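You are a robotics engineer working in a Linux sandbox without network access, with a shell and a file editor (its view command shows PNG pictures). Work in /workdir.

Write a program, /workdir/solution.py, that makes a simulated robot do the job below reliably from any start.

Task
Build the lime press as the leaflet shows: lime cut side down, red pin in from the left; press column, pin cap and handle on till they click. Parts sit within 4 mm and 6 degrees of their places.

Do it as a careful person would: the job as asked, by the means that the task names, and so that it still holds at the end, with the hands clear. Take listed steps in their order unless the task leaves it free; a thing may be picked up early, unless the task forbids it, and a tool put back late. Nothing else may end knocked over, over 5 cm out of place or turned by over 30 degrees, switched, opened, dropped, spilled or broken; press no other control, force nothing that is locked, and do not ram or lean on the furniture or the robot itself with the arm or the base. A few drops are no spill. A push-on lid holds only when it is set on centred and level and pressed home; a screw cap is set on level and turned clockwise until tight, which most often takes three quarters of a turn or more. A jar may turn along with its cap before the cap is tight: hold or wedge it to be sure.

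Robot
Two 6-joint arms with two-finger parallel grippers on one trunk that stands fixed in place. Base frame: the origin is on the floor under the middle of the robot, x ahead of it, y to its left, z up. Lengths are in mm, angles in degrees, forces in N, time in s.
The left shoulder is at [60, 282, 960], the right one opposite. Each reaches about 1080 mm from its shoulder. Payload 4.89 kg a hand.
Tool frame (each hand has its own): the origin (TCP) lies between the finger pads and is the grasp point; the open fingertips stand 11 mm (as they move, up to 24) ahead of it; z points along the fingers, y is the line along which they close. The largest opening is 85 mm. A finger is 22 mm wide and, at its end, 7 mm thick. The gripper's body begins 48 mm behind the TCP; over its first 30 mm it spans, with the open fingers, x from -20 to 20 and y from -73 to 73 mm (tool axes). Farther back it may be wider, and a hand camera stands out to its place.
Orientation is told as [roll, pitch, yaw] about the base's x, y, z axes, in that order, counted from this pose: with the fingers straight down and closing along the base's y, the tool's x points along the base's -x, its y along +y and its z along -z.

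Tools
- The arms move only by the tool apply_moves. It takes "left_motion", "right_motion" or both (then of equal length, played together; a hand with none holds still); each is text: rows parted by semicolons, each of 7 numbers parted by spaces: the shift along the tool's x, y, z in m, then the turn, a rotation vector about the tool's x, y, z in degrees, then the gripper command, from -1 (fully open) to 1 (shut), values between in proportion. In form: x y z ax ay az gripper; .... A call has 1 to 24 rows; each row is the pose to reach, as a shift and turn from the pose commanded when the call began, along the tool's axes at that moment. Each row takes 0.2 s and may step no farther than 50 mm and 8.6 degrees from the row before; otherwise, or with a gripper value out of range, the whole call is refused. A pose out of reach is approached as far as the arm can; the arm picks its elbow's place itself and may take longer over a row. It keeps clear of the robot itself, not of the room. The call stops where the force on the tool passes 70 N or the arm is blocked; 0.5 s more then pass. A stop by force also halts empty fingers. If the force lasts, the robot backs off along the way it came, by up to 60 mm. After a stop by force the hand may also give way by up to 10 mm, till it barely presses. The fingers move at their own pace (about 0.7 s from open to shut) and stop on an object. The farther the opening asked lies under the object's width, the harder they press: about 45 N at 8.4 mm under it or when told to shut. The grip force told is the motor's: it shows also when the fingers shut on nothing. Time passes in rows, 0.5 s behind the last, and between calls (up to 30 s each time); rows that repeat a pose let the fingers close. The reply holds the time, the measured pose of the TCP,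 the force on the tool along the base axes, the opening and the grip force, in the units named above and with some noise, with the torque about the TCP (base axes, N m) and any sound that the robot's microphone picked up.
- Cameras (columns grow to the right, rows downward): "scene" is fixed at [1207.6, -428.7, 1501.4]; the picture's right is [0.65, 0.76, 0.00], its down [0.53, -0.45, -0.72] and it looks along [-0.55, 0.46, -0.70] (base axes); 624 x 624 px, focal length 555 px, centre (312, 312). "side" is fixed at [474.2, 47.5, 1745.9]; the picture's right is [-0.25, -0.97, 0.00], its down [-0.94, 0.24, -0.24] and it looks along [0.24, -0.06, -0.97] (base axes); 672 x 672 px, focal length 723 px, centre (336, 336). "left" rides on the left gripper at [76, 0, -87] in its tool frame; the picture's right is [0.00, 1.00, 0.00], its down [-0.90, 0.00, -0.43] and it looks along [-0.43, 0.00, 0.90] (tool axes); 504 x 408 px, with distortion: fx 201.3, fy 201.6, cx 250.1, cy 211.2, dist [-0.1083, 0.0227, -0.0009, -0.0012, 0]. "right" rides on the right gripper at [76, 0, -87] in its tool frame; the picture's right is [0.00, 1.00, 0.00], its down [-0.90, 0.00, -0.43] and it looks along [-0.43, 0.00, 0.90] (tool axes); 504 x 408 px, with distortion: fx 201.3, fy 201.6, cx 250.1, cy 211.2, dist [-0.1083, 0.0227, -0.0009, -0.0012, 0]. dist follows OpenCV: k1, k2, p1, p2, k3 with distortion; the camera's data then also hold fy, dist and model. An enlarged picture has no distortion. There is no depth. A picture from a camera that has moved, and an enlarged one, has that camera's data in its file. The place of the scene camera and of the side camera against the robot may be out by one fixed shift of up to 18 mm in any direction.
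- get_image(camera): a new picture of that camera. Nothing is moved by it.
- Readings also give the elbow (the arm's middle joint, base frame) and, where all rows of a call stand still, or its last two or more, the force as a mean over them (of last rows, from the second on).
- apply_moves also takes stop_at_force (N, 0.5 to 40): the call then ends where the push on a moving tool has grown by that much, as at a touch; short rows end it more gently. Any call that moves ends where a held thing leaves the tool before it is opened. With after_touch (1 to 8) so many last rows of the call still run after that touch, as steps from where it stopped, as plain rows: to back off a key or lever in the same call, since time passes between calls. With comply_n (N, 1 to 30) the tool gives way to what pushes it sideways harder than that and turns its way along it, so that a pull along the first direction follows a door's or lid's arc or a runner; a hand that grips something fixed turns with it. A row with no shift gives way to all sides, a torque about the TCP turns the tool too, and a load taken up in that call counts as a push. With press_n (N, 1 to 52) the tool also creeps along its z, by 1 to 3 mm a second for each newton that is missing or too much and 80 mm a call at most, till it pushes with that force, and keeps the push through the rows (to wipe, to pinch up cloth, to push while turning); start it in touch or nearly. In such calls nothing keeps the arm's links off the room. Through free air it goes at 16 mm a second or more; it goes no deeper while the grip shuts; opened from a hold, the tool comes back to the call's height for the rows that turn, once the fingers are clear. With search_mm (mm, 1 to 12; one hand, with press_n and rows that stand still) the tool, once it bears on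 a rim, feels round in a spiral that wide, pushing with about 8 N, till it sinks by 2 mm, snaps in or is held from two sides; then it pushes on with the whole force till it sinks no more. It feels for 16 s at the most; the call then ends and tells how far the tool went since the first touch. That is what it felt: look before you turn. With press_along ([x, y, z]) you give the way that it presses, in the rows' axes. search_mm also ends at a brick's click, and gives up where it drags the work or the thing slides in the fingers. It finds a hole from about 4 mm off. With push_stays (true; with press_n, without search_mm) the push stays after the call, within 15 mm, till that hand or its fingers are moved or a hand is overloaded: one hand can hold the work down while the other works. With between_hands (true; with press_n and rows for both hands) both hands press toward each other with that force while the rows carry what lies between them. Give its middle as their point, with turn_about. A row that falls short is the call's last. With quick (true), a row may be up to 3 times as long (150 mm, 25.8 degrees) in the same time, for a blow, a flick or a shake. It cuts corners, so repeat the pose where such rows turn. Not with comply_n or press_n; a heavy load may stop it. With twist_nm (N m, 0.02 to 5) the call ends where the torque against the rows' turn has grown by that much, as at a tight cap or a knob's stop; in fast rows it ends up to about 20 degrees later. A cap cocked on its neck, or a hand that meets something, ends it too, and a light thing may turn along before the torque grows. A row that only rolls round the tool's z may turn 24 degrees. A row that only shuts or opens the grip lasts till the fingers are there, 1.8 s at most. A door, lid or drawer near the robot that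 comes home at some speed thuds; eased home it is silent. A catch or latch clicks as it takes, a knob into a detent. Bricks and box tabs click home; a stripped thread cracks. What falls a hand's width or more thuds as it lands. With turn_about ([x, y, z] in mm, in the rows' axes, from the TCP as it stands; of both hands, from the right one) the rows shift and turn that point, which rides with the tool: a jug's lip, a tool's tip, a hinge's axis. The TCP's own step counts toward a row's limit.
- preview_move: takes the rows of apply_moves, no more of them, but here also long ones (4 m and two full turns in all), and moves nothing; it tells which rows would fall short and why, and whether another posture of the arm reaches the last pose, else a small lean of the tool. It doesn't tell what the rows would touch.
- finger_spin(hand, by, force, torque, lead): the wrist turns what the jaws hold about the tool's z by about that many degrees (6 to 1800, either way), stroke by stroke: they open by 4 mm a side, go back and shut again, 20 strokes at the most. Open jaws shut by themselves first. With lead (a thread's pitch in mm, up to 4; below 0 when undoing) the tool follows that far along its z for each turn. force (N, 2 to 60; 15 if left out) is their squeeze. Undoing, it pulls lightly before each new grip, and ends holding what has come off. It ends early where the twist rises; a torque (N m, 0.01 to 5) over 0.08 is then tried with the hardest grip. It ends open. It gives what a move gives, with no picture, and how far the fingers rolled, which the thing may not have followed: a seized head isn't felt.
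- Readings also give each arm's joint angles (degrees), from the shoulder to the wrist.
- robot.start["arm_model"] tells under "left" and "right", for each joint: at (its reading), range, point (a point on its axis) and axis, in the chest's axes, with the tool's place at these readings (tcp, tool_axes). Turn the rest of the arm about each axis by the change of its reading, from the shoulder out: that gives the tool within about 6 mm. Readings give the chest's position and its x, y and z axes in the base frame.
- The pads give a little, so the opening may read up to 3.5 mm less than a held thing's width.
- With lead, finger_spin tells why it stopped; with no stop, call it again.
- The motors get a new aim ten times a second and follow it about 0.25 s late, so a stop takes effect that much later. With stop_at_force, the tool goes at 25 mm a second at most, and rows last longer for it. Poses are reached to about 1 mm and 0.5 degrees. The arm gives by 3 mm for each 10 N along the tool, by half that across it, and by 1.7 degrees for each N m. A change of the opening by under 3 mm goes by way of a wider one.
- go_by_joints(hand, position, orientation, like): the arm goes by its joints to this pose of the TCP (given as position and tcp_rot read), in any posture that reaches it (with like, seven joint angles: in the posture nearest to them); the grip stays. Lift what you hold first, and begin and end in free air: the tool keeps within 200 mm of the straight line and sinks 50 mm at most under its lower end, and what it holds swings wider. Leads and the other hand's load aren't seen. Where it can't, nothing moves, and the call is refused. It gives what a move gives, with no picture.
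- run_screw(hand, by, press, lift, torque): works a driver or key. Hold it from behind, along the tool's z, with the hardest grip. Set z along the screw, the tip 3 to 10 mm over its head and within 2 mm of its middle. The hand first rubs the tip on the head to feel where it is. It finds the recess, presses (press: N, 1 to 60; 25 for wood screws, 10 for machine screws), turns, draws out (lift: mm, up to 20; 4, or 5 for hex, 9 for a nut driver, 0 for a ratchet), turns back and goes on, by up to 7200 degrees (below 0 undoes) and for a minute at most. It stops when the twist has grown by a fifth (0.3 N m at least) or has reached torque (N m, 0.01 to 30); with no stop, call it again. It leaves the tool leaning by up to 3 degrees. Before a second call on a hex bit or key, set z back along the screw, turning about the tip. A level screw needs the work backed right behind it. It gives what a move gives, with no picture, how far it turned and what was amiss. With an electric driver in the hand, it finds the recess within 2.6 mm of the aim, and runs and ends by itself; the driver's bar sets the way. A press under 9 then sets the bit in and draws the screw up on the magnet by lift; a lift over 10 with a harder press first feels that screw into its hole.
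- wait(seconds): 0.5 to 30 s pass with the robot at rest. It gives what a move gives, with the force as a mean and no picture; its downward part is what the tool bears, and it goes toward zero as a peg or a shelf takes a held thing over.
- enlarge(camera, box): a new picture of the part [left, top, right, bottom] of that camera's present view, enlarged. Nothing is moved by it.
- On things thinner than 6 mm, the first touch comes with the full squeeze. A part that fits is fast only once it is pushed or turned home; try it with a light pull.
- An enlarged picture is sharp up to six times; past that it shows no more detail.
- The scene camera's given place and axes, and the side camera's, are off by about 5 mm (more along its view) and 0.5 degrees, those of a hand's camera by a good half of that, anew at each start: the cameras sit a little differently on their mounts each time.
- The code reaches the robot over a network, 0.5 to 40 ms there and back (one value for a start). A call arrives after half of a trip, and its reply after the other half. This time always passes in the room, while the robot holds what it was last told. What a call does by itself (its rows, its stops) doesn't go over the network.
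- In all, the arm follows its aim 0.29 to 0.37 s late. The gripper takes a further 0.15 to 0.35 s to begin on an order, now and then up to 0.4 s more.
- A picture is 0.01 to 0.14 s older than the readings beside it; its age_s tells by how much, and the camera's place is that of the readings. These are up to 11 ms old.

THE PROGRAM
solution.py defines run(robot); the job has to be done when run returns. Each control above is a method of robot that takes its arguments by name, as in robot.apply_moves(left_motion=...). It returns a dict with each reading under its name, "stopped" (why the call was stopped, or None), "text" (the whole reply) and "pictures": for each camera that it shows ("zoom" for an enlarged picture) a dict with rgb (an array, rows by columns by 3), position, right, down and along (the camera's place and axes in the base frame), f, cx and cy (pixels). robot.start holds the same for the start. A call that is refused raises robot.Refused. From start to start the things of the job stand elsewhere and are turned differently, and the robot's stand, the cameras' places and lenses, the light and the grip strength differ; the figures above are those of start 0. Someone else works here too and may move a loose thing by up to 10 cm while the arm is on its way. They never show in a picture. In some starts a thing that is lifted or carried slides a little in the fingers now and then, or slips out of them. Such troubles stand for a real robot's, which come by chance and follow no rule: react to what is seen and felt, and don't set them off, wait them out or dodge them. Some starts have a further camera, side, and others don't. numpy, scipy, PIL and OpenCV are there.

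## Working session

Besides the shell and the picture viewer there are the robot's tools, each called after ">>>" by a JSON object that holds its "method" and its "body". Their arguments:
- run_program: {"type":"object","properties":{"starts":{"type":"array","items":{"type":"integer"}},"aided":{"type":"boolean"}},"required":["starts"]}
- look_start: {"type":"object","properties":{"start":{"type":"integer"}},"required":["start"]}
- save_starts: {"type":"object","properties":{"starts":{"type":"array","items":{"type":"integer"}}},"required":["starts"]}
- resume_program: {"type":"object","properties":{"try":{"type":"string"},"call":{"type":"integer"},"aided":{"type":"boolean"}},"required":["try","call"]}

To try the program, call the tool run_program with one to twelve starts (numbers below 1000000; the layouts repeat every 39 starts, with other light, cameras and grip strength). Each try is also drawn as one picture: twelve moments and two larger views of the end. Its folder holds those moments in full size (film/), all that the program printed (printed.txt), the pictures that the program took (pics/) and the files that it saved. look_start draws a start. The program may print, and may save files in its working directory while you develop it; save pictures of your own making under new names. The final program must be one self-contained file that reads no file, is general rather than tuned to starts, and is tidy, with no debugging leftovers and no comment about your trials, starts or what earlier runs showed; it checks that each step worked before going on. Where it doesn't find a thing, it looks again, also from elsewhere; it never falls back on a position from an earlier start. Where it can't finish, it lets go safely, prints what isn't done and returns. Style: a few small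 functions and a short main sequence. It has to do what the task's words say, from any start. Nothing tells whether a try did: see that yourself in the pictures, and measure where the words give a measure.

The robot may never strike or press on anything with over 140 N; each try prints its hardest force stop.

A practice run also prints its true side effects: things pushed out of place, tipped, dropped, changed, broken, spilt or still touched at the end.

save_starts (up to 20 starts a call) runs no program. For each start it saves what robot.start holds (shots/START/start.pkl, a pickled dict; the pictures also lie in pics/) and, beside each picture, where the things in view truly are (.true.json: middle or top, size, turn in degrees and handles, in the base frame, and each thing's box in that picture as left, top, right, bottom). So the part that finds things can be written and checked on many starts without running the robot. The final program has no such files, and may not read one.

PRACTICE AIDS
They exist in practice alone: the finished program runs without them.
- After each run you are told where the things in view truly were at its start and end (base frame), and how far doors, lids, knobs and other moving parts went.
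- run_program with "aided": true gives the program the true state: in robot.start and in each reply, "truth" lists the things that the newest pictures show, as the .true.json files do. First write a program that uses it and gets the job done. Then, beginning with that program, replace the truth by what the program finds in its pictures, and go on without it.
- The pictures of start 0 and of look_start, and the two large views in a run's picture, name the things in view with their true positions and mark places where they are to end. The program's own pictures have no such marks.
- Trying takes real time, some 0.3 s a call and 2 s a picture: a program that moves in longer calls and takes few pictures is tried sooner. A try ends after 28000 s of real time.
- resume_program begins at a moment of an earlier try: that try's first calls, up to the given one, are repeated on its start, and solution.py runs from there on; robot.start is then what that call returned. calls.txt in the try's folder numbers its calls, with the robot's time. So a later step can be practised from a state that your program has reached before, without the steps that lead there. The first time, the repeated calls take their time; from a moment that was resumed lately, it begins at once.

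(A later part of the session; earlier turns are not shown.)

```bash
cd /workdir && ls && wc -l src/*.py && cat src/d_parts.py src/e_arm.py
```

```text
ba38.pkl
dev.py
e1.py
e10.py
e11.py
e2.py
e3.py
e4.py
e5.py
e6.py
e6a.py
e7.py
e8.py
e9.py
ed.py
hv.py
m1.py
m2.py
m3.py
m4.py
m5.py
m6.py
mk.py
mk.sh
mont.py
mounts0.pkl
old
pics
runs
s38.pkl
shots
solution.py
src
start0
sv.py
t1.py
t10.py
t11.py
t12.py
t2.py
t3.py
t4.py
t5.py
t6.py
t7.py
t8.py
t9.py
ta.py
tr.py
tv.py
v
x_aid.py
x_exp.py
x_lib.py
x_log.py
   69 src/a_geom.py
   96 src/b_shape.py
  184 src/c_fit.py
   97 src/d_parts.py
  189 src/e_arm.py
  112 src/f_find.py
  102 src/g_cell.py
  113 src/h_plan.py
  158 src/i_look.py
  242 src/j_steps.py
 1362 total

# ---------------------------------------------------------------- the parts
# Each part's axes are those of the built press: x from the handle to the column, y to the left, z up.

CHEEK = [(-14.9, -118), (-14.9, -139.6), (-9.9, -144.6), (9.9, -144.6), (14.9, -139.6), (14.9, -118)]
BAR = [(-99.4, 6.3), (-99.4, -6.7), (-7.3, -6.7), (-9.6, 2.8), (-20.7, 2.8), (-20.7, 6.3)]
TRAY = [loft(rounded(130, 100, 12), [(1, 0), (1, 15)]), loft(rounded(124, 94, 7), [(1, 15), (1, 5), (0, 5)])]
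SHAPES = {
    "leaflet": Shape(prism([(-96, 0), (0, -265), (96, 0)], -210, 210, ALONG_Y), spacing=8),
    "left tray": Shape(*TRAY, lathe([(29.8, 5), (29.8, 27.5), (26.5, 27.5), (26.5, 5)], shift(68, 42, 0)),
                       loft(SQUARE, [(19, 5), (19, 17), (16, 17), (16, 5)], shift(68, -42, 0)), spacing=4),
    "right tray": Shape(*TRAY, spacing=4),
    "base": Shape(prism(rounded(84.6, 54.6, 13.7), 0.6, 17),
                  loft(SQUARE, [(15.65, 17), (15.65, 14.5)], shift(54.8, 0, 0)),
                  lathe([(26, 17), (26, 14.5)], shift(-20, 0, 0)), spacing=3),
    "column": Shape(box((-14.9, 14.9), (-14.9, 14.9), (0.2, 118)), box((-18.7, 18.7), (-18.7, 18.7), (69.6, 74.9)),
                    prism(CHEEK, 6.5, 14.9, ALONG_Y), prism(CHEEK, -14.9, -6.5, ALONG_Y),
                    box((9.7, 14.9), (-6.5, 6.5), (118, 128.4)), box((-14.9, -9.7), (-6.5, 6.5), (118, 128.4)),
                    lathe([(4.4, -14.9), (4.4, 14.9)], shift(0, 0, 133) @ ALONG_Y)),
    "beaker": Shape(lathe([(0, 0.3), (24.8, 0.3), (24.4, 51.7), (22.3, 51.7), (22.3, 2.7), (0, 2.7)])),
    "bracket": Shape(loft(SQUARE, [(15.45, 0), (19.3, 0), (19.3, 33.3), (15.45, 33.3), (15.45, 0)]),
                     lathe([(26.2, 0), (31.8, 0), (31.8, 11.1), (26.2, 11.1), (26.2, 0)], shift(-75, 0, 0)),
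                     box((-45, -19.3), (-8.7, 8.7), (0, 11.6))),
    "funnel": Shape(lathe([(0, 0), (6, 0), (25.6, 11.7), (25.6, 21.7), (29.45, 21.7), (29.45, 31.6), (26.65, 31.6),
                           (26.65, 24.2), (22, 24.2), (22, 11.5), (3, 1)])),
    "strainer": Shape(lathe([(0, 0.2), (25.4, 0.2), (25.4, 15.9), (22.85, 15.9), (21.85, 14.9), (21.85, 10.4),
                             (0, 10.4)])),
    "lime": Shape(lathe([(0, 0)] + dome(21.1, 24.4))),
    "lever": Shape(lathe([(4.3, -5.8), (10, -5.8), (10, 5.8), (4.3, 5.8), (4.3, -5.8)], ALONG_Y),
                   prism(BAR, -5.8, 5.8, ALONG_Y), lathe(dome(21, 5.1, -90), shift(-75.4, 0, -12.6)),
                   lathe([(0, -123.3), (3.5, -123.3), (5, -121.8), (5, -99.4)], ALONG_X)),
    "pin": Shape(lathe([(0, -41.5), (2.2, -41.5), (4, -39.7), (4, 0), (10.9, 0), (10.9, 13.1), (0, 13.1)], ALONG_Y)),
    "cap": Shape(lathe([(0, -15.9), (9.9, -15.9), (10.9, -14.9), (10.9, 0), (5.3, 0), (4, -2), (4, -9), (0, -9)],
                       ALONG_Y)),
    "handle": Shape(lathe([(0, -69), (9.9, -69), (11.85, -67.1), (11.85, -1.9), (9.9, 0), (6.4, 0), (5, -2), (5, -20),
                           (0, -20)], ALONG_X)),
}


class Grip(NamedTuple):
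    tip: tuple  # where the fingertips go, in the part's axes
    width: float
    yaws: tuple
    leans: range = range(-40, 41, 10)


class Joint(NamedTuple):
    parent: str
    place: tuple  # in the parent's axes
    way: np.ndarray  # that the part goes in
    stroke: float  # from how far off it has to come straight
    force: float = 8  # the hardest push


GRIPS = {  # a second grip serves where the first cannot
    "column": [Grip((0, 0, 88), 30, (0, 90, 180, 270))],
    "beaker": [Grip((0, 0, 25), 49, (0,))],
    "bracket": [Grip((0, 0, 13.5), 39, (0, 90, 180, 270)), Grip((-75, 0, 2), 64, (-40, -20, 0, 20, 40))],
    "funnel": [Grip((0, 0, 23), 59, (0,), range(-70, 71, 10))],
    "strainer": [Grip((0, 0, 8.5), 51, (0,))],
    "lime": [Grip((0, 0, 6.3), 42, (0,))],
    "lever": [Grip((-42, 0, -5), 12, (0, 180))],
    "pin": [Grip((0, 16.9, -9.4), 22, (-90,), range(28, 29))],
    "cap": [Grip((0, -17.7, -9.4), 22, (90,), range(28, 29))],
    "handle": [Grip((-35, 0, -6), 24, (0, 180))],
}
PUSHES = {  # from where the fingertips push on a part that is in
    "column": Grip((0, 0, 156), 14, (0, 90, 180, 270)),
    "pin": Grip((0, 44, -10.3), 0, (-90,), range(28, 29)),
}
SOFT_GAPS = {"lime": 37}
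JOINTS = {  # in the leaflet's order
    "column": Joint("base", (55, 0, 6), -Z, 14, force=26),
    "beaker": Joint("base", (-20, 0, 12.5), -Z, 8),
    "bracket": Joint("column", (0, 0, 75.3), -Z, 73),
    "funnel": Joint("bracket", (-75, 0, -9.5), -Z, 16),
    "strainer": Joint("funnel", (0, 0, 24.5), -Z, 10),
    "lime": Joint("strainer", (0, 0, 10.4), -Z, 9, force=4),
    "lever": Joint("column", (0, 0, 133), -Z, 25),
    "pin": Joint("column", (0, 15, 133), -Y, 45),
    "cap": Joint("column", (0, -15, 133), Y, 15, force=26),
    "handle": Joint("lever", (-100, 0, 0), X, 27, force=20),
}
CLICKING = ("column", "cap", "handle")
ROUND_ABOUT = {"beaker": Z, "funnel": Z, "strainer": Z, "lime": Z, "pin": Y, "cap": Y, "handle": X}


def twins(name):
    """The turns that leave the part as it is."""
    if name in ROUND_ABOUT:
        return [turn(ROUND_ABOUT[name], a) for a in range(0, 360, 15)]
    return [np.eye(4), turn(Z, 180)] if name == "column" else [np.eye(4)]


def leeway(name, mm, degrees):
    """A spread of so many mm and degrees, but for the turn that a round part does not show."""
    return np.r_[np.ones(3) * mm, degrees * (1 - ROUND_ABOUT.get(name, np.zeros(3)))]


# ---------------------------------------------------------------- arms and hands

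SIDES = {"left": 1, "right": -1}
DOWN = turn(Y, 180)
CAMERA = frame(np.c_[Y, (-0.9026, 0, -0.4304), (-0.4304, 0, 0.9026)], (76, 0, -87))
LONGEST_STRETCH = 806


def shoulder(side):
    return np.array([60, 420 * SIDES[side], 960])


def wrist_axes(side, position, z):
    """The wrist's middle, the way that the arm's first joints point, and the axis that the wrist bends round."""
    middle = position - 242 * z
    x, y, _ = middle - shoulder(side)
    swing = np.arctan2(y, x) + SIDES[side] * np.arcsin(134.3 / max(np.hypot(x, y), 135))
    across = np.array([-np.sin(swing), np.cos(swing), 0])
    return middle, across, unit(np.cross(z, across))


def wrist_joints(side, pose):
    """The middles of the wrist's housings, from the hand to the forearm."""
    middle, across, axis = wrist_axes(side, pose[:3, 3], pose[:3, 2])
    return np.array([middle, middle - 100 * axis, middle - 100 * axis + 127 * SIDES[side] * across])


def posture(side, pose):
    """How far the arm is stretched (mm), and how far its wrist is bent and rolled (degrees)."""
    x, z = pose[:3, 0], pose[:3, 2]
    middle, across, axis = wrist_axes(side, pose[:3, 3], z)
    stretch = norm(np.cross(middle - 100 * axis - shoulder(side), across))
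    return stretch, 90 - angle(z, across), np.degrees(np.arctan2(np.cross(axis, x) @ z, -axis @ x))


def between(side, a, b, step=48):
    """Poses from a to b, a row's length apart; the wrist rolls the way that its stops allow."""
    rolls = posture(side, a)[2], posture(side, b)[2]

    def at(share):
        position, z = a[:3, 3] + share * (b - a)[:3, 3], unit(a[:3, 2] + share * (b - a)[:3, 2])
        x = -apply(turn(z, -np.interp(share, (0, 1), rolls)), wrist_axes(side, position, z)[2])
        return frame(np.c_[x, np.cross(z, x), z], position)

    change = difference(a, b)
    count = int(max(norm(change[:3]) / step, norm(change[3:]) / 8.4)) + 1
    while True:
        poses = [at(share) for share in np.linspace(0, 1, count + 1)]
        widest = max(norm(difference(p, q)[3:]) for p, q in zip(poses, poses[1:]))
        if widest < 8.45:
            return poses[1:]
        count = int(count * widest / 8.4) + 1


def fingertip(gap):
    """How far the fingertips stand ahead of the TCP."""
    return np.sqrt(57.15 ** 2 - (gap / 2 - 4.9) ** 2) - 32.5


def hand_boxes(gap):
    """The gripper as boxes (low and high corner) in the tool frame; the first two are the fingertips."""
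    g, tip = gap / 2, fingertip(gap)
    finger = [((-11, g, tip - 20), (11, g + 7.5, tip)), ((-11, g, tip - 38), (11, g + 16, tip - 20)),
              ((-19, g + 6, -55), (19, g + 30, tip - 38))]
    pairs = [np.sort(np.multiply(b, (1, s, 1)), 0) for b in finger for s in (1, -1)]
    return np.array(pairs + [((-20, -max(g + 30, 63), -85), (20, max(g + 30, 63), -48)),
                             ((-42, -45, -290), (42, 45, -78)), ((-64, -30, -120), (-30, 30, -78)),
                             ((30, -25, -125), (100, 25, -72))])


@functools.cache
def hand_shape(gap):
    return Shape(*[box(*corners.T) for corners in hand_boxes(gap)], spacing=8)


def upright(yaw, lean=0):
    """The tool with its fingers down, leaning them away from its camera."""
    return turn(Z, yaw) @ turn(Y, -lean) @ DOWN


class Link:
    """The robot's last readings, the poses that its hands were last sent to, and the sounds heard."""

    def __init__(self, robot):
        self.robot, self.readings, self.sounds = robot, dict(robot.start), []
        self.aims = {side: self.pose(side) for side in SIDES}

    def pose(self, side):
        axes = Rotation.from_euler("xyz", self.readings[side + "_tcp_rot"], degrees=True).as_matrix()
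        return frame(axes, self.readings[side + "_position"]) @ DOWN

    def call(self, control, **arguments):
        reply = getattr(self.robot, control)(**arguments)
        self.readings.update(reply)
        self.sounds += re.findall("snap|pop", " ".join(re.findall("heard:.*", reply["text"])))
        if reply["stopped"]:
            self.aims = {side: self.pose(side) for side in SIDES}
        return reply


class Hand:
    def __init__(self, link, side):
        self.link, self.side = link, side
        self.load = self.hold = self.width = None  # what it carries: its name, pose in the tool frame and width
        self.asked_gap, self.wall = 85, -560

    @property
    def pose(self):
        return self.link.pose(self.side)

    @property
    def aim(self):
        return self.link.aims[self.side]

    @property
    def gap(self):
        return float(self.link.readings[self.side + "_finger_gap"])

    def reaches(self, pose, spare):
        stretch, bend, roll = posture(self.side, pose)
        return (280 < stretch < LONGEST_STRETCH - spare and abs(bend) < 72 and abs(roll) < 170 - spare
                and wrist_joints(self.side, pose)[2, 1] > self.wall + 110 + spare)

    def within_reach(self, pose):
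        """The pose, drawn toward an easy place as far as the arm needs."""
        inward = (np.array([450, 200 * SIDES[self.side], 0]) - pose[:3, 3]) * (1, 1, 0)
        for share in np.arange(0, 1, 0.02):
            if self.reaches(shift(share * inward) @ pose, 8):
                return shift(share * inward) @ pose
        raise Trouble(f"the {self.side} arm cannot take up a pose")

    def rows(self, poses):
        steps = [difference(self.aim, pose) / (1000, 1000, 1000, 1, 1, 1) for pose in poses]
        grip = np.clip(1 - self.asked_gap / 42.5, -1, 1)
        return ";".join(" ".join(f"{v:.5f}" for v in (*step, grip)) for step in steps)

    def play(self, poses, **options):
        """Send the poses as rows; tells why the hand did not get to the last one, if it did not."""
        for batch in (poses[i:i + 24] for i in range(0, len(poses), 24)):
            rows = {self.side + "_motion": self.rows(batch)}
            self.link.aims[self.side] = batch[-1]
            if stopped := self.link.call("apply_moves", **rows, **options)["stopped"]:
                return stopped
        if "press_n" not in options and distance(self.pose, self.aim) > 7:
            self.link.aims[self.side] = self.pose
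            return "out of reach"

    def move(self, *goals, step=48):
        """Go through the poses in free air."""
        legs = [between(self.side, a, b, step) for a, b in zip((self.aim, *goals), goals)]
        if stopped := self.play([pose for leg in legs for pose in leg + leg[-1:]]):
            raise Trouble(f"the {self.side} hand did not arrive ({stopped})")

    def settle(self, goal, way):
        """Go to the pose, and as exactly as the arm can onto its line along that way."""
        self.move(goal, step=4)
        for _ in range(4):
            miss = (goal - self.pose)[:3, 3]
            if norm(np.cross(miss, way)) > 0.6:
                self.move(shift(0.6 * miss) @ self.aim)

    def feel(self, goal, force):
        """Go slowly toward the pose, till something pushes back with that force."""
        self.play(between(self.side, self.aim, goal, 4), stop_at_force=force)

    def press(self, way, force, depth=0, **options):
        """Push along the way with that force, for as long as it takes to go so deep."""
        along = (self.aim[:3, :3].T @ way).round(5).tolist()
        self.play([self.aim] * int(np.clip(5 + depth / 3, 5, 24)), press_n=force, press_along=along, **options)
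        self.link.aims[self.side] = shift(way * ((self.pose - self.aim)[:3, 3] @ way)) @ self.aim

    def set_gap(self, gap):
        self.asked_gap = gap
        self.play([self.aim] * 2)

    def picture(self, points):
        """An enlarged picture of what lies round the points."""
        local = apply(inv(self.pose @ CAMERA), points)
        flat = local[:, :2] / np.maximum(local[:, 2:], 0.55 * norm(local, axis=1, keepdims=True))
        r2 = (flat ** 2).sum(1, keepdims=True)
        pixels = flat * (1 - 0.108 * r2 + 0.023 * r2 ** 2) * 201 + (250, 211)
        half = np.array([252, 204]) * np.clip(((np.ptp(pixels, axis=0) + 16) / (504, 408)).max(), 1 / 6, 1)
        middle = np.clip((pixels.min(0) + pixels.max(0)) / 2, half, (504, 408) - half)
        return self.enlarge(np.round([middle - half, middle + half]).astype(int).ravel().tolist())

    def enlarge(self, part):
        return self.link.call("enlarge", camera=self.side, box=part)["pictures"]["zoom"]
```

```bash
cd /workdir && cat src/g_cell.py src/h_plan.py
```

```text
# ---------------------------------------------------------------- the robot among the things

ROOM = 12  # mm kept free round a travelling hand


def box_distances(points, boxes):
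    """How near the points come to each of the boxes, up to 30 mm."""
    points = points[((points > boxes.min((0, 1)) - 30) & (points < boxes.max((0, 1)) + 30)).all(1), None]
    outside = np.maximum(np.maximum(boxes[:, 0] - points, points - boxes[:, 1]), 0)
    return norm(outside, axis=2).min(0, initial=30)


def clouds(things):
    return [apply(pose, SHAPES[name].cloud) for name, pose in things.items()]


class Cell:
    """The robot and what is known of the things round it."""

    def __init__(self, robot):
        self.link = Link(robot)
        self.hands = {side: Hand(self.link, side) for side in SIDES}
        self.mounts = {side: np.zeros(6) for side in SIDES}
        self.places = {}  # the poses of the things at rest
        self.sources = {}  # where the parts lay when they were taken
        self.built = ["base"]
        self.table = 0
        self.surveys = 0

    def other(self, hand):
        return next(h for h in self.hands.values() if h is not hand)

    def things(self):
        return {**self.places, **{h.load: h.pose @ h.hold for h in self.hands.values() if h.load}}

    def view(self, hand, picture, name=None):
        """The picture as a view of the named thing, which the hands and the other things may hide."""
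        view = View(hand.side, picture, self.mounts)
        bodies = [(hand_shape(round(self.other(hand).gap)), self.other(hand).pose)]
        bodies += [(SHAPES[n], pose) for n, pose in self.things().items() if name and n != name]
        screens = [apply(pose, shape.triangles) for shape, pose in bodies
                   if view.covers(view.project(apply(pose, shape.cloud))).any()]
        fingers = apply(hand.pose, hand_shape(round(hand.gap)).triangles[:FINGER_TRIANGLES])
        view.screens = np.concatenate([fingers, *screens])
        return view

    def look(self, hand, name):
        return self.view(hand, hand.picture(apply(self.things()[name], SHAPES[name].points)), name)

    def obstacles(self, hand):
        """Points on the other hand and on all things but this hand's load."""
        other = self.other(hand)
        things = {name: pose for name, pose in self.things().items() if name != hand.load}
        return np.vstack([apply(other.pose, hand_shape(round(other.gap)).cloud), *clouds(things)])

    def clearances(self, hand, pose, boxes, obstacles):
        """How near each of the boxes (in the tool frame), and last the wrist, comes to the obstacles or the table."""
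        local = apply(inv(pose), obstacles)
        lowest = pose[2, 3] + (boxes * pose[2, :3]).min(1).sum(1) - self.table
        wrist = min(norm(obstacles[::5] - joint, axis=1).min() for joint in wrist_joints(hand.side, pose)) - 65
        return np.r_[np.minimum(box_distances(local, boxes), lowest), wrist]

    def is_free(self, hand, poses):
        boxes = np.concatenate([hand_boxes(hand.gap), hand_boxes(hand.gap if hand.load else hand.asked_gap)])
        if hand.load:
            load = apply(hand.hold, SHAPES[hand.load].points)
            boxes = np.concatenate([boxes, [(load.min(0), load.max(0))]])
        obstacles = self.obstacles(hand)
        return all(self.clearances(hand, pose, boxes, obstacles).min() > ROOM for pose in poses)

    def vantage(self, hand, pose):
        """The pose, raised till the hand is free and drawn in till the arm reaches it."""
        for rise in range(0, 300, 8):
            if self.is_free(hand, [hand.within_reach(raised(pose, rise))]):
                return hand.within_reach(raised(pose, rise))
        raise Trouble(f"no room for the {hand.side} hand")

    def travel(self, hand, goal):
        """Go up as far as needed, across, and down to the goal."""
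        ends = hand.aim, goal
        for height in min(end[2, 3] for end in ends) + np.arange(0, 400, 15):
            tops = [end if end[2, 3] >= height else hand.within_reach(raised(end, height - end[2, 3])) for end in ends]
            if self.is_free(hand, [tops[0], *between(hand.side, *tops, step=20)][::-1]):
                path = [ends[0], *tops, goal]
                return hand.move(*[b for a, b in zip(path, path[1:]) if b is not a])
        raise Trouble(f"no way for the {hand.side} hand")

    def park(self, hand):
        goal = shift(360, 285 * SIDES[hand.side], 1100) @ DOWN
        if distance(hand.pose, goal) > 20:
            self.travel(hand, goal)

    def two_views(self, hand, name, pose):
        """Views of the thing from both sides of that pose of the hand."""
        sides = sorted((pose @ shift(0, y, 0) for y in (50, -50)), key=lambda p: distance(p, hand.pose))
        views = []
        for side in sides:
            self.travel(hand, self.vantage(hand, side))
            views.append(self.look(hand, name))
        return views


# ---------------------------------------------------------------- choosing grasps

OPEN_BY = 13  # mm over a part's width


class Grasp(NamedTuple):
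    pose: np.ndarray  # of the tool, in the part's axes
    width: float


def grasps(grip):
    """The grip at each of its yaws and leans; leaning, the fingers' lower corners keep their height."""
    for yaw, lean in itertools.product(grip.yaws, grip.leans):
        corner = 11 * np.sin(np.radians(lean))
        tip = shift(grip.tip) @ turn(Z, yaw) @ shift(corner, 0, abs(corner))
        yield Grasp(tip @ upright(0, lean) @ shift(0, 0, -fingertip(grip.width)), grip.width)


def awkwardness(cell, hand, pose, gap, rise, obstacles):
    """How bad a pose is to take or leave a part in, coming from that much higher; over 100 where it won't do."""
    tilt = angle(pose[:3, 2], -Z)
    if tilt > 73 or not (hand.reaches(pose, 14) and hand.reaches(raised(pose, rise), 9)):
        return np.inf
    room = cell.clearances(hand, pose, hand_boxes(gap), obstacles)
    tips, fingers, rest = room[:2].min(), room[2:6].min(), room[6:].min()
    stretch, _, roll = posture(hand.side, pose)
    crowding = np.maximum(0, [4 - tips, 6 - fingers, (20 - rest) / 3]) ** 2 / 4
    strain = (max(0, stretch - 740) + max(0, -SIDES[hand.side] * pose[1, 3] - 80)) / 40
    return (tilt / 20) ** 2 + (roll / 120) ** 2 + strain + crowding.sum() + 100 * (room.min() <= 0)


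def seat(cell, name):
    joint = JOINTS[name]
    return cell.places[joint.parent] @ shift(joint.place)


def way_in(cell, name):
    joint = JOINTS[name]
    return cell.places[joint.parent][:3, :3] @ joint.way


def best_twin(cell, hand, name, pose, grasp, rise):
    """Of the part's poses that equal this one, the least awkward for that grasp: its awkwardness and the pose."""
    obstacles = np.vstack(clouds({**cell.places, name: pose}))
    options = [pose @ twin for twin in twins(name)]
    costs = [awkwardness(cell, hand, option @ grasp.pose, grasp.width + OPEN_BY, rise, obstacles) for option in options]
    return min(costs), options[np.argmin(costs)]


def best_seat(cell, hand, name, grasp):
    joint = JOINTS[name]
    return best_twin(cell, hand, name, seat(cell, name), grasp, 15 - joint.way[2] * joint.stroke)


def hands_for(cell, name):
    return [cell.hands[side] for side in {"pin": ["left"], "cap": ["right"]}.get(name, SIDES)]


def plan_pick(cell, name):
    """The hand and grasp that suit both the part's place and its seat; the part's pose becomes the twin to take."""
    for grip in GRIPS[name]:
        least, plan = 100, None
        for hand, grasp in itertools.product(hands_for(cell, name), grasps(grip)):
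            cost, pose = best_twin(cell, hand, name, cell.places[name], grasp, 45)
            if cost < least and (cost := cost + best_seat(cell, hand, name, grasp)[0]) < least:
                least, plan = cost, (hand, grasp, pose)
        if plan:
            hand, grasp, cell.places[name] = plan
            LOG("plan", name, hand.side, round(least, 1), "tilt", round(angle((plan[2] @ grasp.pose)[:3, 2], -Z)))
            return hand, grasp
    raise Trouble(f"no hand can take the {name} to its place")


def plan_push(cell, name):
    """The hand and its pose from which to push on a part that is in."""
    options = [(*best_twin(cell, hand, name, seat(cell, name), grasp, 15), hand, grasp)
               for hand, grasp in itertools.product(hands_for(cell, name), grasps(PUSHES[name]))]
    cost, pose, hand, grasp = min(options, key=lambda option: option[0])
    if cost > 100:
        raise Trouble(f"no hand can push on the {name}")
    return hand, pose @ grasp.pose


def base_path(cell, x, degrees):
    """Poses of the base as it is drawn to that x midway between the trays and then turned."""
    base, trays = cell.places["base"], [cell.places[side + " tray"] for side in SIDES]
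    draw = np.array([x, np.mean(trays, 0)[1, 3], base[2, 3]]) - base[:3, 3]
    drawn = [shift(share * draw) @ base for share in np.linspace(0, 1, int(norm(draw) / 8) + 2)]
    return drawn[1:] + [drawn[-1] @ turn(Z, a) for a in np.linspace(0, degrees, int(abs(degrees) / 5) + 2)[1:]]


def plan_turn(cell):
    """The hand, its grasp on the column and the base's path that turn the base's front toward the robot."""
    base = cell.places["base"]
    loose = {name: pose for name, pose in cell.places.items() if name not in cell.built and "tray" not in name}
    obstacles, outline = np.vstack(clouds(loose)), np.array([[(-71, -55, 0), (71, 55, 150)], [(-85, -41, 0), (85, 41, 150)],
                                                             [(-81, -51, 0), (81, 51, 150)]])
    column, options = inv(base) @ cell.places["column"], []
    for x, degrees in itertools.product(base[0, 3] + np.arange(-120, 41, 20), -heading(base[:3, 0]) + np.array([-360, 0, 360])):
        path = base_path(cell, x, degrees)
        room = min(box_distances(apply(inv(pose), obstacles), outline).min() for pose in path[::2])
        for hand, grasp in itertools.product(cell.hands.values(), grasps(GRIPS["column"][0]._replace(leans=[0]))):
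            poses = [pose @ column @ grasp.pose for pose in [base, *path[::4], path[-1]]]
            if abs(degrees) < 240 and all(hand.reaches(raised(pose, 60), 8) for pose in poses):
                rolls = [posture(hand.side, pose)[2] for pose in poses]
                if abs(np.diff(rolls)).max() < 90:
                    cost = abs(x - base[0, 3]) / 60 + max(0, x - 780) / 30 + max(0, 12 - room) + max(map(abs, rolls)) / 100
                    options.append((cost, hand, grasp, path))
    if not options:
        raise Trouble("no hand can turn the base")
    return min(options, key=lambda option: option[0])[1:]
```

```bash
cd /workdir && cat src/i_look.py src/j_steps.py
```

```text
# ---------------------------------------------------------------- looking

SURE = 0.3  # the agreement from which a fit is believed


def survey(cell):
    """Wide views of the table; each survey looks from other places than the one before."""
    ahead, outward = [(0, 190), (40, 290), (-40, 130)][cell.surveys % 3]
    cell.surveys += 1
    views = []
    for x, lean in ((520, 0), (650, 8), (780, 20)):
        for hand in cell.hands.values():
            eye = np.array([x + ahead, outward * SIDES[hand.side], 1150])
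            cell.travel(hand, cell.vantage(hand, shift(eye - (upright(0, lean) @ CAMERA)[:3, 3]) @ upright(0, lean)))
        for hand, part in itertools.product(cell.hands.values(), ([0, 15, 309, 265], [195, 15, 504, 265])):
            views.append(cell.view(hand, hand.enlarge(part)))
    for hand in cell.hands.values():
        cell.park(hand)
    return views


def search_area(cell, name):
    """The ranges of x and y in which to look for the thing, and the heights on which it may stand."""
    if "base" not in cell.places:
        return ((400, 1100), (-300, 300)), [cell.table] if cell.table else range(680, 821, 20)
    x, y, z = cell.places["base"][:3, 3]
    if name == "leaflet":
        return ((x + 80, x + 400), (y - 150, y + 150)), [z]
    if "tray" in name:
        return ((x - 200, x + 200), sorted(y + SIDES[name.split()[0]] * np.array([100, 350]))), [z]
    x, y, _ = np.mean([cell.places[side + " tray"][:3, 3] for side in SIDES], 0)
    return ((x - 165, x + 280), (y - 520, y + 520)), [z + 2.5]


def search_for(cell, name, views=()):
    """Find the thing on the table, in these views or else in new ones; tells the views that showed it."""
    cell.places.pop(name, None)
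    for fresh in (not views, True, True):
        views = survey(cell) if fresh else views
        pose = find(name, views, *search_area(cell, name), cell.places)
        if pose is not None:
            cell.places[name] = pose
            TRUTH(cell, name)
            return views
    raise Trouble(f"the {name} is nowhere to be seen")


def calibrate(cell):
    """Look at the base from all round, to learn how the cameras sit on the hands and how high the table is."""
    base, views = cell.places["base"], []
    for hand in cell.hands.values():
        side = SIDES[hand.side]
        cell.park(cell.other(hand))
        aim = np.array([min(base[0, 3] - 30, 740), base[1, 3] + 50 * side, base[2, 3]])
        for yaw, lean in ((0, 25), (-90, 20), (0, -15), (90, 20), (130, 0)):
            camera = upright(side * yaw, lean) @ CAMERA @ turn(X, 12)
            pose = shift(aim - 290 * camera[:3, 2] - camera[:3, 3]) @ upright(side * yaw, lean)
            cell.travel(hand, cell.vantage(hand, raised(pose, max(0, base[2, 3] + 205 - pose[2, 3]))))
            views.append(cell.look(hand, "base"))
    reaches = (14, 12, 10, 8, 6, 4, 3, 2, 1.5, 1, 1, 0.7, 0.7, 0.7)
    base, = fit_together([SHAPES["base"]], [base], [(10, 10, 15, 0, 0, 5)], [views], reaches, SIDES)
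    LOG("calibrated", cell.mounts, [round(agreement(SHAPES["base"], base, [v]), 2) for v in views])
    if min(agreement(SHAPES["base"], base, [v for v in views if v.camera == side]) for side in SIDES) < 0.4:
        raise Trouble("the cameras' views of the base do not agree")
    cell.places["base"], cell.table = base, base[2, 3]
    TRUTH(cell, "base")


def find_wall(cell, views):
    """The y at which the table ends on the right, against the wall."""
    x, y, z = cell.places["right tray"][:3, 3]
    grid = np.stack(np.meshgrid(x + np.arange(-120, 121, 4), y - np.arange(200, 600, 4), [z]), -1)[:, :, 0]
    wood = colour_map(views, "wood", grid, grid.reshape(-1, 3), []).mean(1)
    return grid[np.flatnonzero(wood > 0.4 * wood.max())[-1], 0, 1]


def find_everything(cell):
    views = search_for(cell, "base")
    cell.table = cell.places["base"][2, 3]
    views = search_for(cell, "leaflet", views)
    calibrate(cell)
    for name in list(LOOKS)[1:]:
        views = search_for(cell, name, views)
    cell.hands["right"].wall = find_wall(cell, views)
    LOG("wall", cell.hands["right"].wall)


def hover(cell, name, pose):
    """That pose of the tool, raised till the fingertips are well over the part."""
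    top = apply(cell.places[name], SHAPES[name].points)[:, 2].max()
    return raised(pose, max(45, top + 40 - pose[2, 3]))


def accept(cell, name, pose, views):
    """Take the pose as the thing's place if each view bears it out; else the thing counts as lost."""
    support = [agreement(SHAPES[name], pose, [view]) for view in views]
    LOG("  seen", name, difference(cell.places[name], pose), np.round(support, 2))
    if np.mean(support) > SURE and min(support) > SURE / 2:
        cell.places[name] = pose
        TRUTH(cell, name)
        return True
    del cell.places[name]
    return False


def locate(cell, hand, name, pose):
    """Look closely at a loose thing from round that pose of the hand; tells whether it is there."""
    views, known = cell.two_views(hand, name, pose), cell.places[name]
    spot = (*apply(known, LOOKS[name].heart)[:2], apply(known, SHAPES[name].points)[:, 2].min())
    guesses = [known] + [shift(spot) @ turn(Z, heading(known[:3, 0])) @ rest for rest in resting(name)]
    found = search(SHAPES[name], guesses, views, lattice(X, Y, 10, 2), 2, leeway(name, 4, 4))
    return accept(cell, name, found, views)


def relocate_press(cell, before):
    """Find the base anew; what is built on it has gone along."""
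    cell.places = before
    old = before["base"]
    parts = {name: inv(old) @ cell.places.pop(name) for name in cell.built}
    try:
        search_for(cell, "base")
    finally:
        cell.places.update({name: cell.places.get("base", old) @ place for name, place in parts.items()})


def refresh(cell, hand, name, pose):
    """Look at a part of the press from round that pose of the hand, to have its place as this hand sees it."""
    views, before = cell.two_views(hand, name, pose), dict(cell.places)
    spread = leeway(name, 1.5, np.array([0.2, 3 if name == "lever" else 0.2, 1]))
    if not accept(cell, name, fit(SHAPES[name], before[name], views, spread), views):
        relocate_press(cell, before)
        raise Trouble(f"the {name} was not where it had been")


def pinch_point(hand):
    """The tool's axes, set in the middle of where the pads touch the load."""
    points = apply(hand.hold, SHAPES[hand.load].cloud)
    points = points[(abs(points[:, 0]) < 13) & (points[:, 2] < fingertip(hand.gap) + 2)]
    if not len(points):
        raise Trouble(f"the {hand.load} has slid out from between the pads")
    return hand.pose @ shift(points[abs(points[:, 1]) > abs(points[:, 1]).max() - 1.5].mean(0) * (1, 0, 1))


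def regauge(cell, hand):
    """See how the load sits in the hand: about as it was taken, unless it has clearly slid down or swung."""
    name, tool, pads = hand.load, hand.pose, pinch_point(hand)
    shape, views, held = SHAPES[name], [cell.look(hand, name)], tool @ hand.hold
    kept = search(shape, [held], views, lattice(tool[:3, 0], tool[:3, 1], 1.5, 0.5), 1, leeway(name, 0.7, 0.5))
    swing = name != "lime"  # whose outline does not show a tilt
    swung = [pads @ turn(Y, a) @ inv(pads) @ held for a in range(-24 * swing, 24 * swing + 1, 4)]
    slid = search(shape, swung, views, np.outer(np.arange(-14, 5), Z), 1.5, leeway(name, 1, 2 * swing))
    support = [agreement(shape, pose, views) for pose in (kept, slid)]
    LOG("  held", name, *[difference(pads, pose @ inv(held) @ pads) for pose in (kept, slid)], np.round(support, 2))
    if max(support) < 0.8 * SURE:
        raise Trouble(f"the {name} is not seen in the hand")
    hand.hold = inv(tool) @ (slid if support[1] > support[0] + 0.1 else kept)


# ---------------------------------------------------------------- the steps

ATTEMPTS = 5


def grips(hand, name, width):
    return max(width - 4.5, SOFT_GAPS.get(name, 0) + 1.2) < hand.gap < width + 3


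def grab(cell, hand, name, grasp):
    """Come down on the part and shut the fingers on it."""
    goal = cell.places[name] @ grasp.pose
    hand.asked_gap = grasp.width + OPEN_BY
    cell.travel(hand, hand.within_reach(hover(cell, name, goal)))
    hand.move(raised(goal, 40), step=20)
    hand.feel(goal, 8)
    SAY(hand, "at", difference(goal, hand.pose))
    if (hand.pose - goal)[2, 3] > 3:
        raise Trouble(f"the fingers met something on their way to the {name}")
    hand.set_gap(SOFT_GAPS.get(name, 0))
    SAY(hand, "shut")
    if not grips(hand, name, grasp.width):
        raise Trouble(f"the fingers missed the {name}")


def draw_out(cell, hand):
    """Draw the load back out of its joint."""
    way = way_in(cell, hand.load)
    short = (seat(cell, hand.load) - hand.pose @ hand.hold)[:3, 3] @ way
    hand.move(shift((short - JOINTS[hand.load].stroke - 8) * way) @ hand.aim, step=8)


def fetch(cell, name):
    """Take the part up, after a close look by the hand that takes it; tells that hand."""
    seen_by = None
    for _ in range(ATTEMPTS):
        if name not in cell.places:
            search_for(cell, name)
        hand, grasp = plan_pick(cell, name)
        if hand is seen_by:
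            break
        cell.park(cell.other(hand))
        hand.asked_gap = 85
        seen_by = locate(cell, hand, name, hover(cell, name, cell.places[name] @ grasp.pose)) and hand
    else:
        raise Trouble(f"the {name} could not be made out from close by")
    grab(cell, hand, name, grasp)
    hold = inv(hand.pose) @ cell.places.pop(name)
    hand.load, hand.hold, hand.width = name, shift(0, inv(grasp.pose)[1, 3] - hold[1, 3], 0) @ hold, grasp.width
    if distance(hand.pose @ hold, seat(cell, name)) < JOINTS[name].stroke:
        draw_out(cell, hand)
    else:
        cell.sources[name] = hand.pose @ hand.hold
        hand.move(raised(hand.aim, 40), step=20)
    return hand


def let_go(cell, hand):
    """Open the fingers and rise clear."""
    if hand.load:
        cell.places[hand.load], hand.load = hand.pose @ hand.hold, None
    hand.set_gap(min(85, hand.gap + OPEN_BY - 2))
    hand.move(hand.within_reach(raised(hand.aim, 25)), cell.vantage(hand, raised(hand.aim, 40)), step=15)


@contextlib.contextmanager
def touching(cell, name):
    """Gives a hand whose fingertips rest on the outer end of a part that is in; draws it off afterwards."""
    (hand, pose), way = plan_push(cell, name), way_in(cell, name)
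    hand.asked_gap = PUSHES[name].width
    cell.travel(hand, pose)
    hand.feel(shift(20 * way) @ pose, 3)
    SAY(hand, "touching", difference(pose, hand.pose))
    try:
        yield hand
    finally:
        hand.press(way, 1)
        hand.move(pose, step=8)


def line_up(cell, hand):
    """Look at the seat and at the load, and go to the joint's mouth; tells the tool's pose with the load home."""
    name, joint = hand.load, JOINTS[hand.load]

    def goal(back):
        cost, pose = best_seat(cell, hand, name, Grasp(inv(hand.hold), hand.width))
        if cost == np.inf:
            raise Trouble(f"the {name} cannot be brought to its place as it is held")
        return shift(-back * way_in(cell, name)) @ pose @ inv(hand.hold)

    outlook = raised(goal(joint.stroke), 20)
    behind_fingers = max(0, -(inv(outlook) @ seat(cell, name))[0, 3])
    refresh(cell, hand, joint.parent, outlook @ shift(-behind_fingers, 0, 0))
    cell.travel(hand, goal(joint.stroke + 10))
    regauge(cell, hand)
    hand.settle(goal(joint.stroke), way_in(cell, name))
    return goal(0)


def push_home(cell, hand, goal, backer=None):
    """Push the load in, feeling for the hole if it catches at the mouth; the backer pushes against it."""
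    name, joint, way, heard = hand.load, JOINTS[hand.load], way_in(cell, hand.load), len(cell.link.sounds)

    def short():
        return (goal - hand.pose)[:3, 3] @ way

    def home():
        return cell.link.sounds[heard:][-1:] == ["snap"] if name in CLICKING else short() < 2.5

    hand.feel(shift((short() + 2) * way) @ hand.aim, min(5, joint.force))
    SAY(hand, "feel", difference(goal @ hand.hold, hand.pose @ hand.hold))
    for force in range(min(8, joint.force), joint.force + 1, 6):
        if home() or (force > 8 and abs(short()) > 5):
            break
        if backer:
            backer.press(-way, force - 2, push_stays=True)
        hand.press(way, force, short())
        SAY(hand, f"press {force}", difference(goal @ hand.hold, hand.pose @ hand.hold))
        if force == 8 and short() > max(3, joint.stroke - 7):
            hand.press(way, force, search_mm=3)
            SAY(hand, "search", difference(goal @ hand.hold, hand.pose @ hand.hold))
    for force in (10, 2) if backer else (2,):
        if backer:
            backer.press(-way, force, push_stays=True)
        hand.press(way, force)
    if not home():
        draw_out(cell, hand)
        raise Trouble(f"the {name} did not go home")


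def inspect(cell, hand, name):
    """Check by sight that the part sits in its place."""
    meant, views = cell.places[name], cell.two_views(hand, name, hand.aim)
    if not accept(cell, name, fit(SHAPES[name], meant, views, leeway(name, 3, 3)), views):
        raise Trouble(f"the {name} is not seen in its place")
    miss = difference(meant, cell.places[name])
    if norm(miss[:3]) > 3.5 or norm(miss[3:]) > 5.5:
        raise Trouble(f"the {name} sits {norm(miss[:3]):.1f} mm and {norm(miss[3:]):.1f} degrees off its place")


def put_back(cell, hand):
    """Set the load down where it was taken."""
    goal = cell.sources[hand.load] @ inv(hand.hold)
    cell.travel(hand, cell.vantage(hand, raised(goal, 30)))
    hand.feel(raised(goal, -3), 4)
    let_go(cell, hand)


def recover(cell, keep):
    """After trouble: a hand keeps its load if it may and still has it; else it ends open and clear."""
    for hand in cell.hands.values():
        hand.play([hand.aim] * 2)
        if hand.load and not grips(hand, hand.load, hand.width):
            hand.load = None
        if hand.load and not keep:
            put_back(cell, hand)
        elif not hand.load and not (hand.gap > 20 and hand.asked_gap and cell.is_free(hand, [hand.pose])):
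            let_go(cell, hand)


def add_part(cell, name):
    hand = next((hand for hand in cell.hands.values() if hand.load), None) or fetch(cell, name)
    cell.park(cell.other(hand))
    goal = line_up(cell, hand)
    with touching(cell, "pin") if name == "cap" else contextlib.nullcontext() as backer:
        push_home(cell, hand, goal, backer)
    let_go(cell, hand)
    cell.places[name] = seat(cell, name)
    if name not in CLICKING:
        inspect(cell, hand, name)
    cell.built.append(name)


def secure_column(cell):
    """If a catch was heard to let go, press the column home again."""
    if "pop" in cell.link.sounds:
        for hand in cell.hands.values():
            cell.park(hand)
        with touching(cell, "column") as hand:
            hand.press(-Z, JOINTS["column"].force)
            SAY(hand, "secured")
            cell.link.sounds.clear()


def face_front(cell):
    """Where the base stands back to front, turn it round by its column."""
    if abs(heading(cell.places["base"][:3, 0])) < 30:
        return
    hand, grasp, path = plan_turn(cell)
    cell.park(cell.other(hand))
    refresh(cell, hand, "column", hover(cell, "column", cell.places["column"] @ grasp.pose))
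    grab(cell, hand, "column", grasp)
    held = {name: inv(hand.pose) @ cell.places[name] for name in cell.built}
    hand.play([pose @ inv(held["base"]) for pose in path])
    SAY(hand, "turned")
    cell.places.update({name: hand.pose @ pose for name, pose in held.items()})
    let_go(cell, hand)
    before = dict(cell.places)
    if not locate(cell, hand, "base", raised(hand.aim, 30)):
        relocate_press(cell, before)
    cell.places["column"] = seat(cell, "column")
    if abs(heading(cell.places["base"][:3, 0])) > 30:
        raise Trouble("the base did not turn all the way")


def persist(cell, step, *arguments):
    """Do the step, and again after trouble."""
    for attempt in range(ATTEMPTS):
        try:
            if attempt:
                recover(cell, keep=attempt % 2)
            return step(cell, *arguments)
        except Trouble as trouble:
            print(f"{step.__name__.replace('_', ' ')}: {trouble}")
    raise Trouble("too many attempts")


def stand_down(cell):
    """Set down what the hands hold and take them clear."""
    for hand in cell.hands.values():
        with contextlib.suppress(Trouble):
            if hand.load:
                put_back(cell, hand)
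        with contextlib.suppress(Trouble):
            let_go(cell, hand)
            cell.park(hand)


def run(robot):
    cell = Cell(robot)
    try:
        persist(cell, find_everything)
        for name in JOINTS:
            persist(cell, add_part, name)
            persist(cell, face_front)
            persist(cell, secure_column)
        print("The press is built.")
    except (Trouble, robot.Refused) as trouble:
        print(f"Stopped: {trouble}. Not done:", ", ".join(name for name in JOINTS if name not in cell.built))
    stand_down(cell)
```

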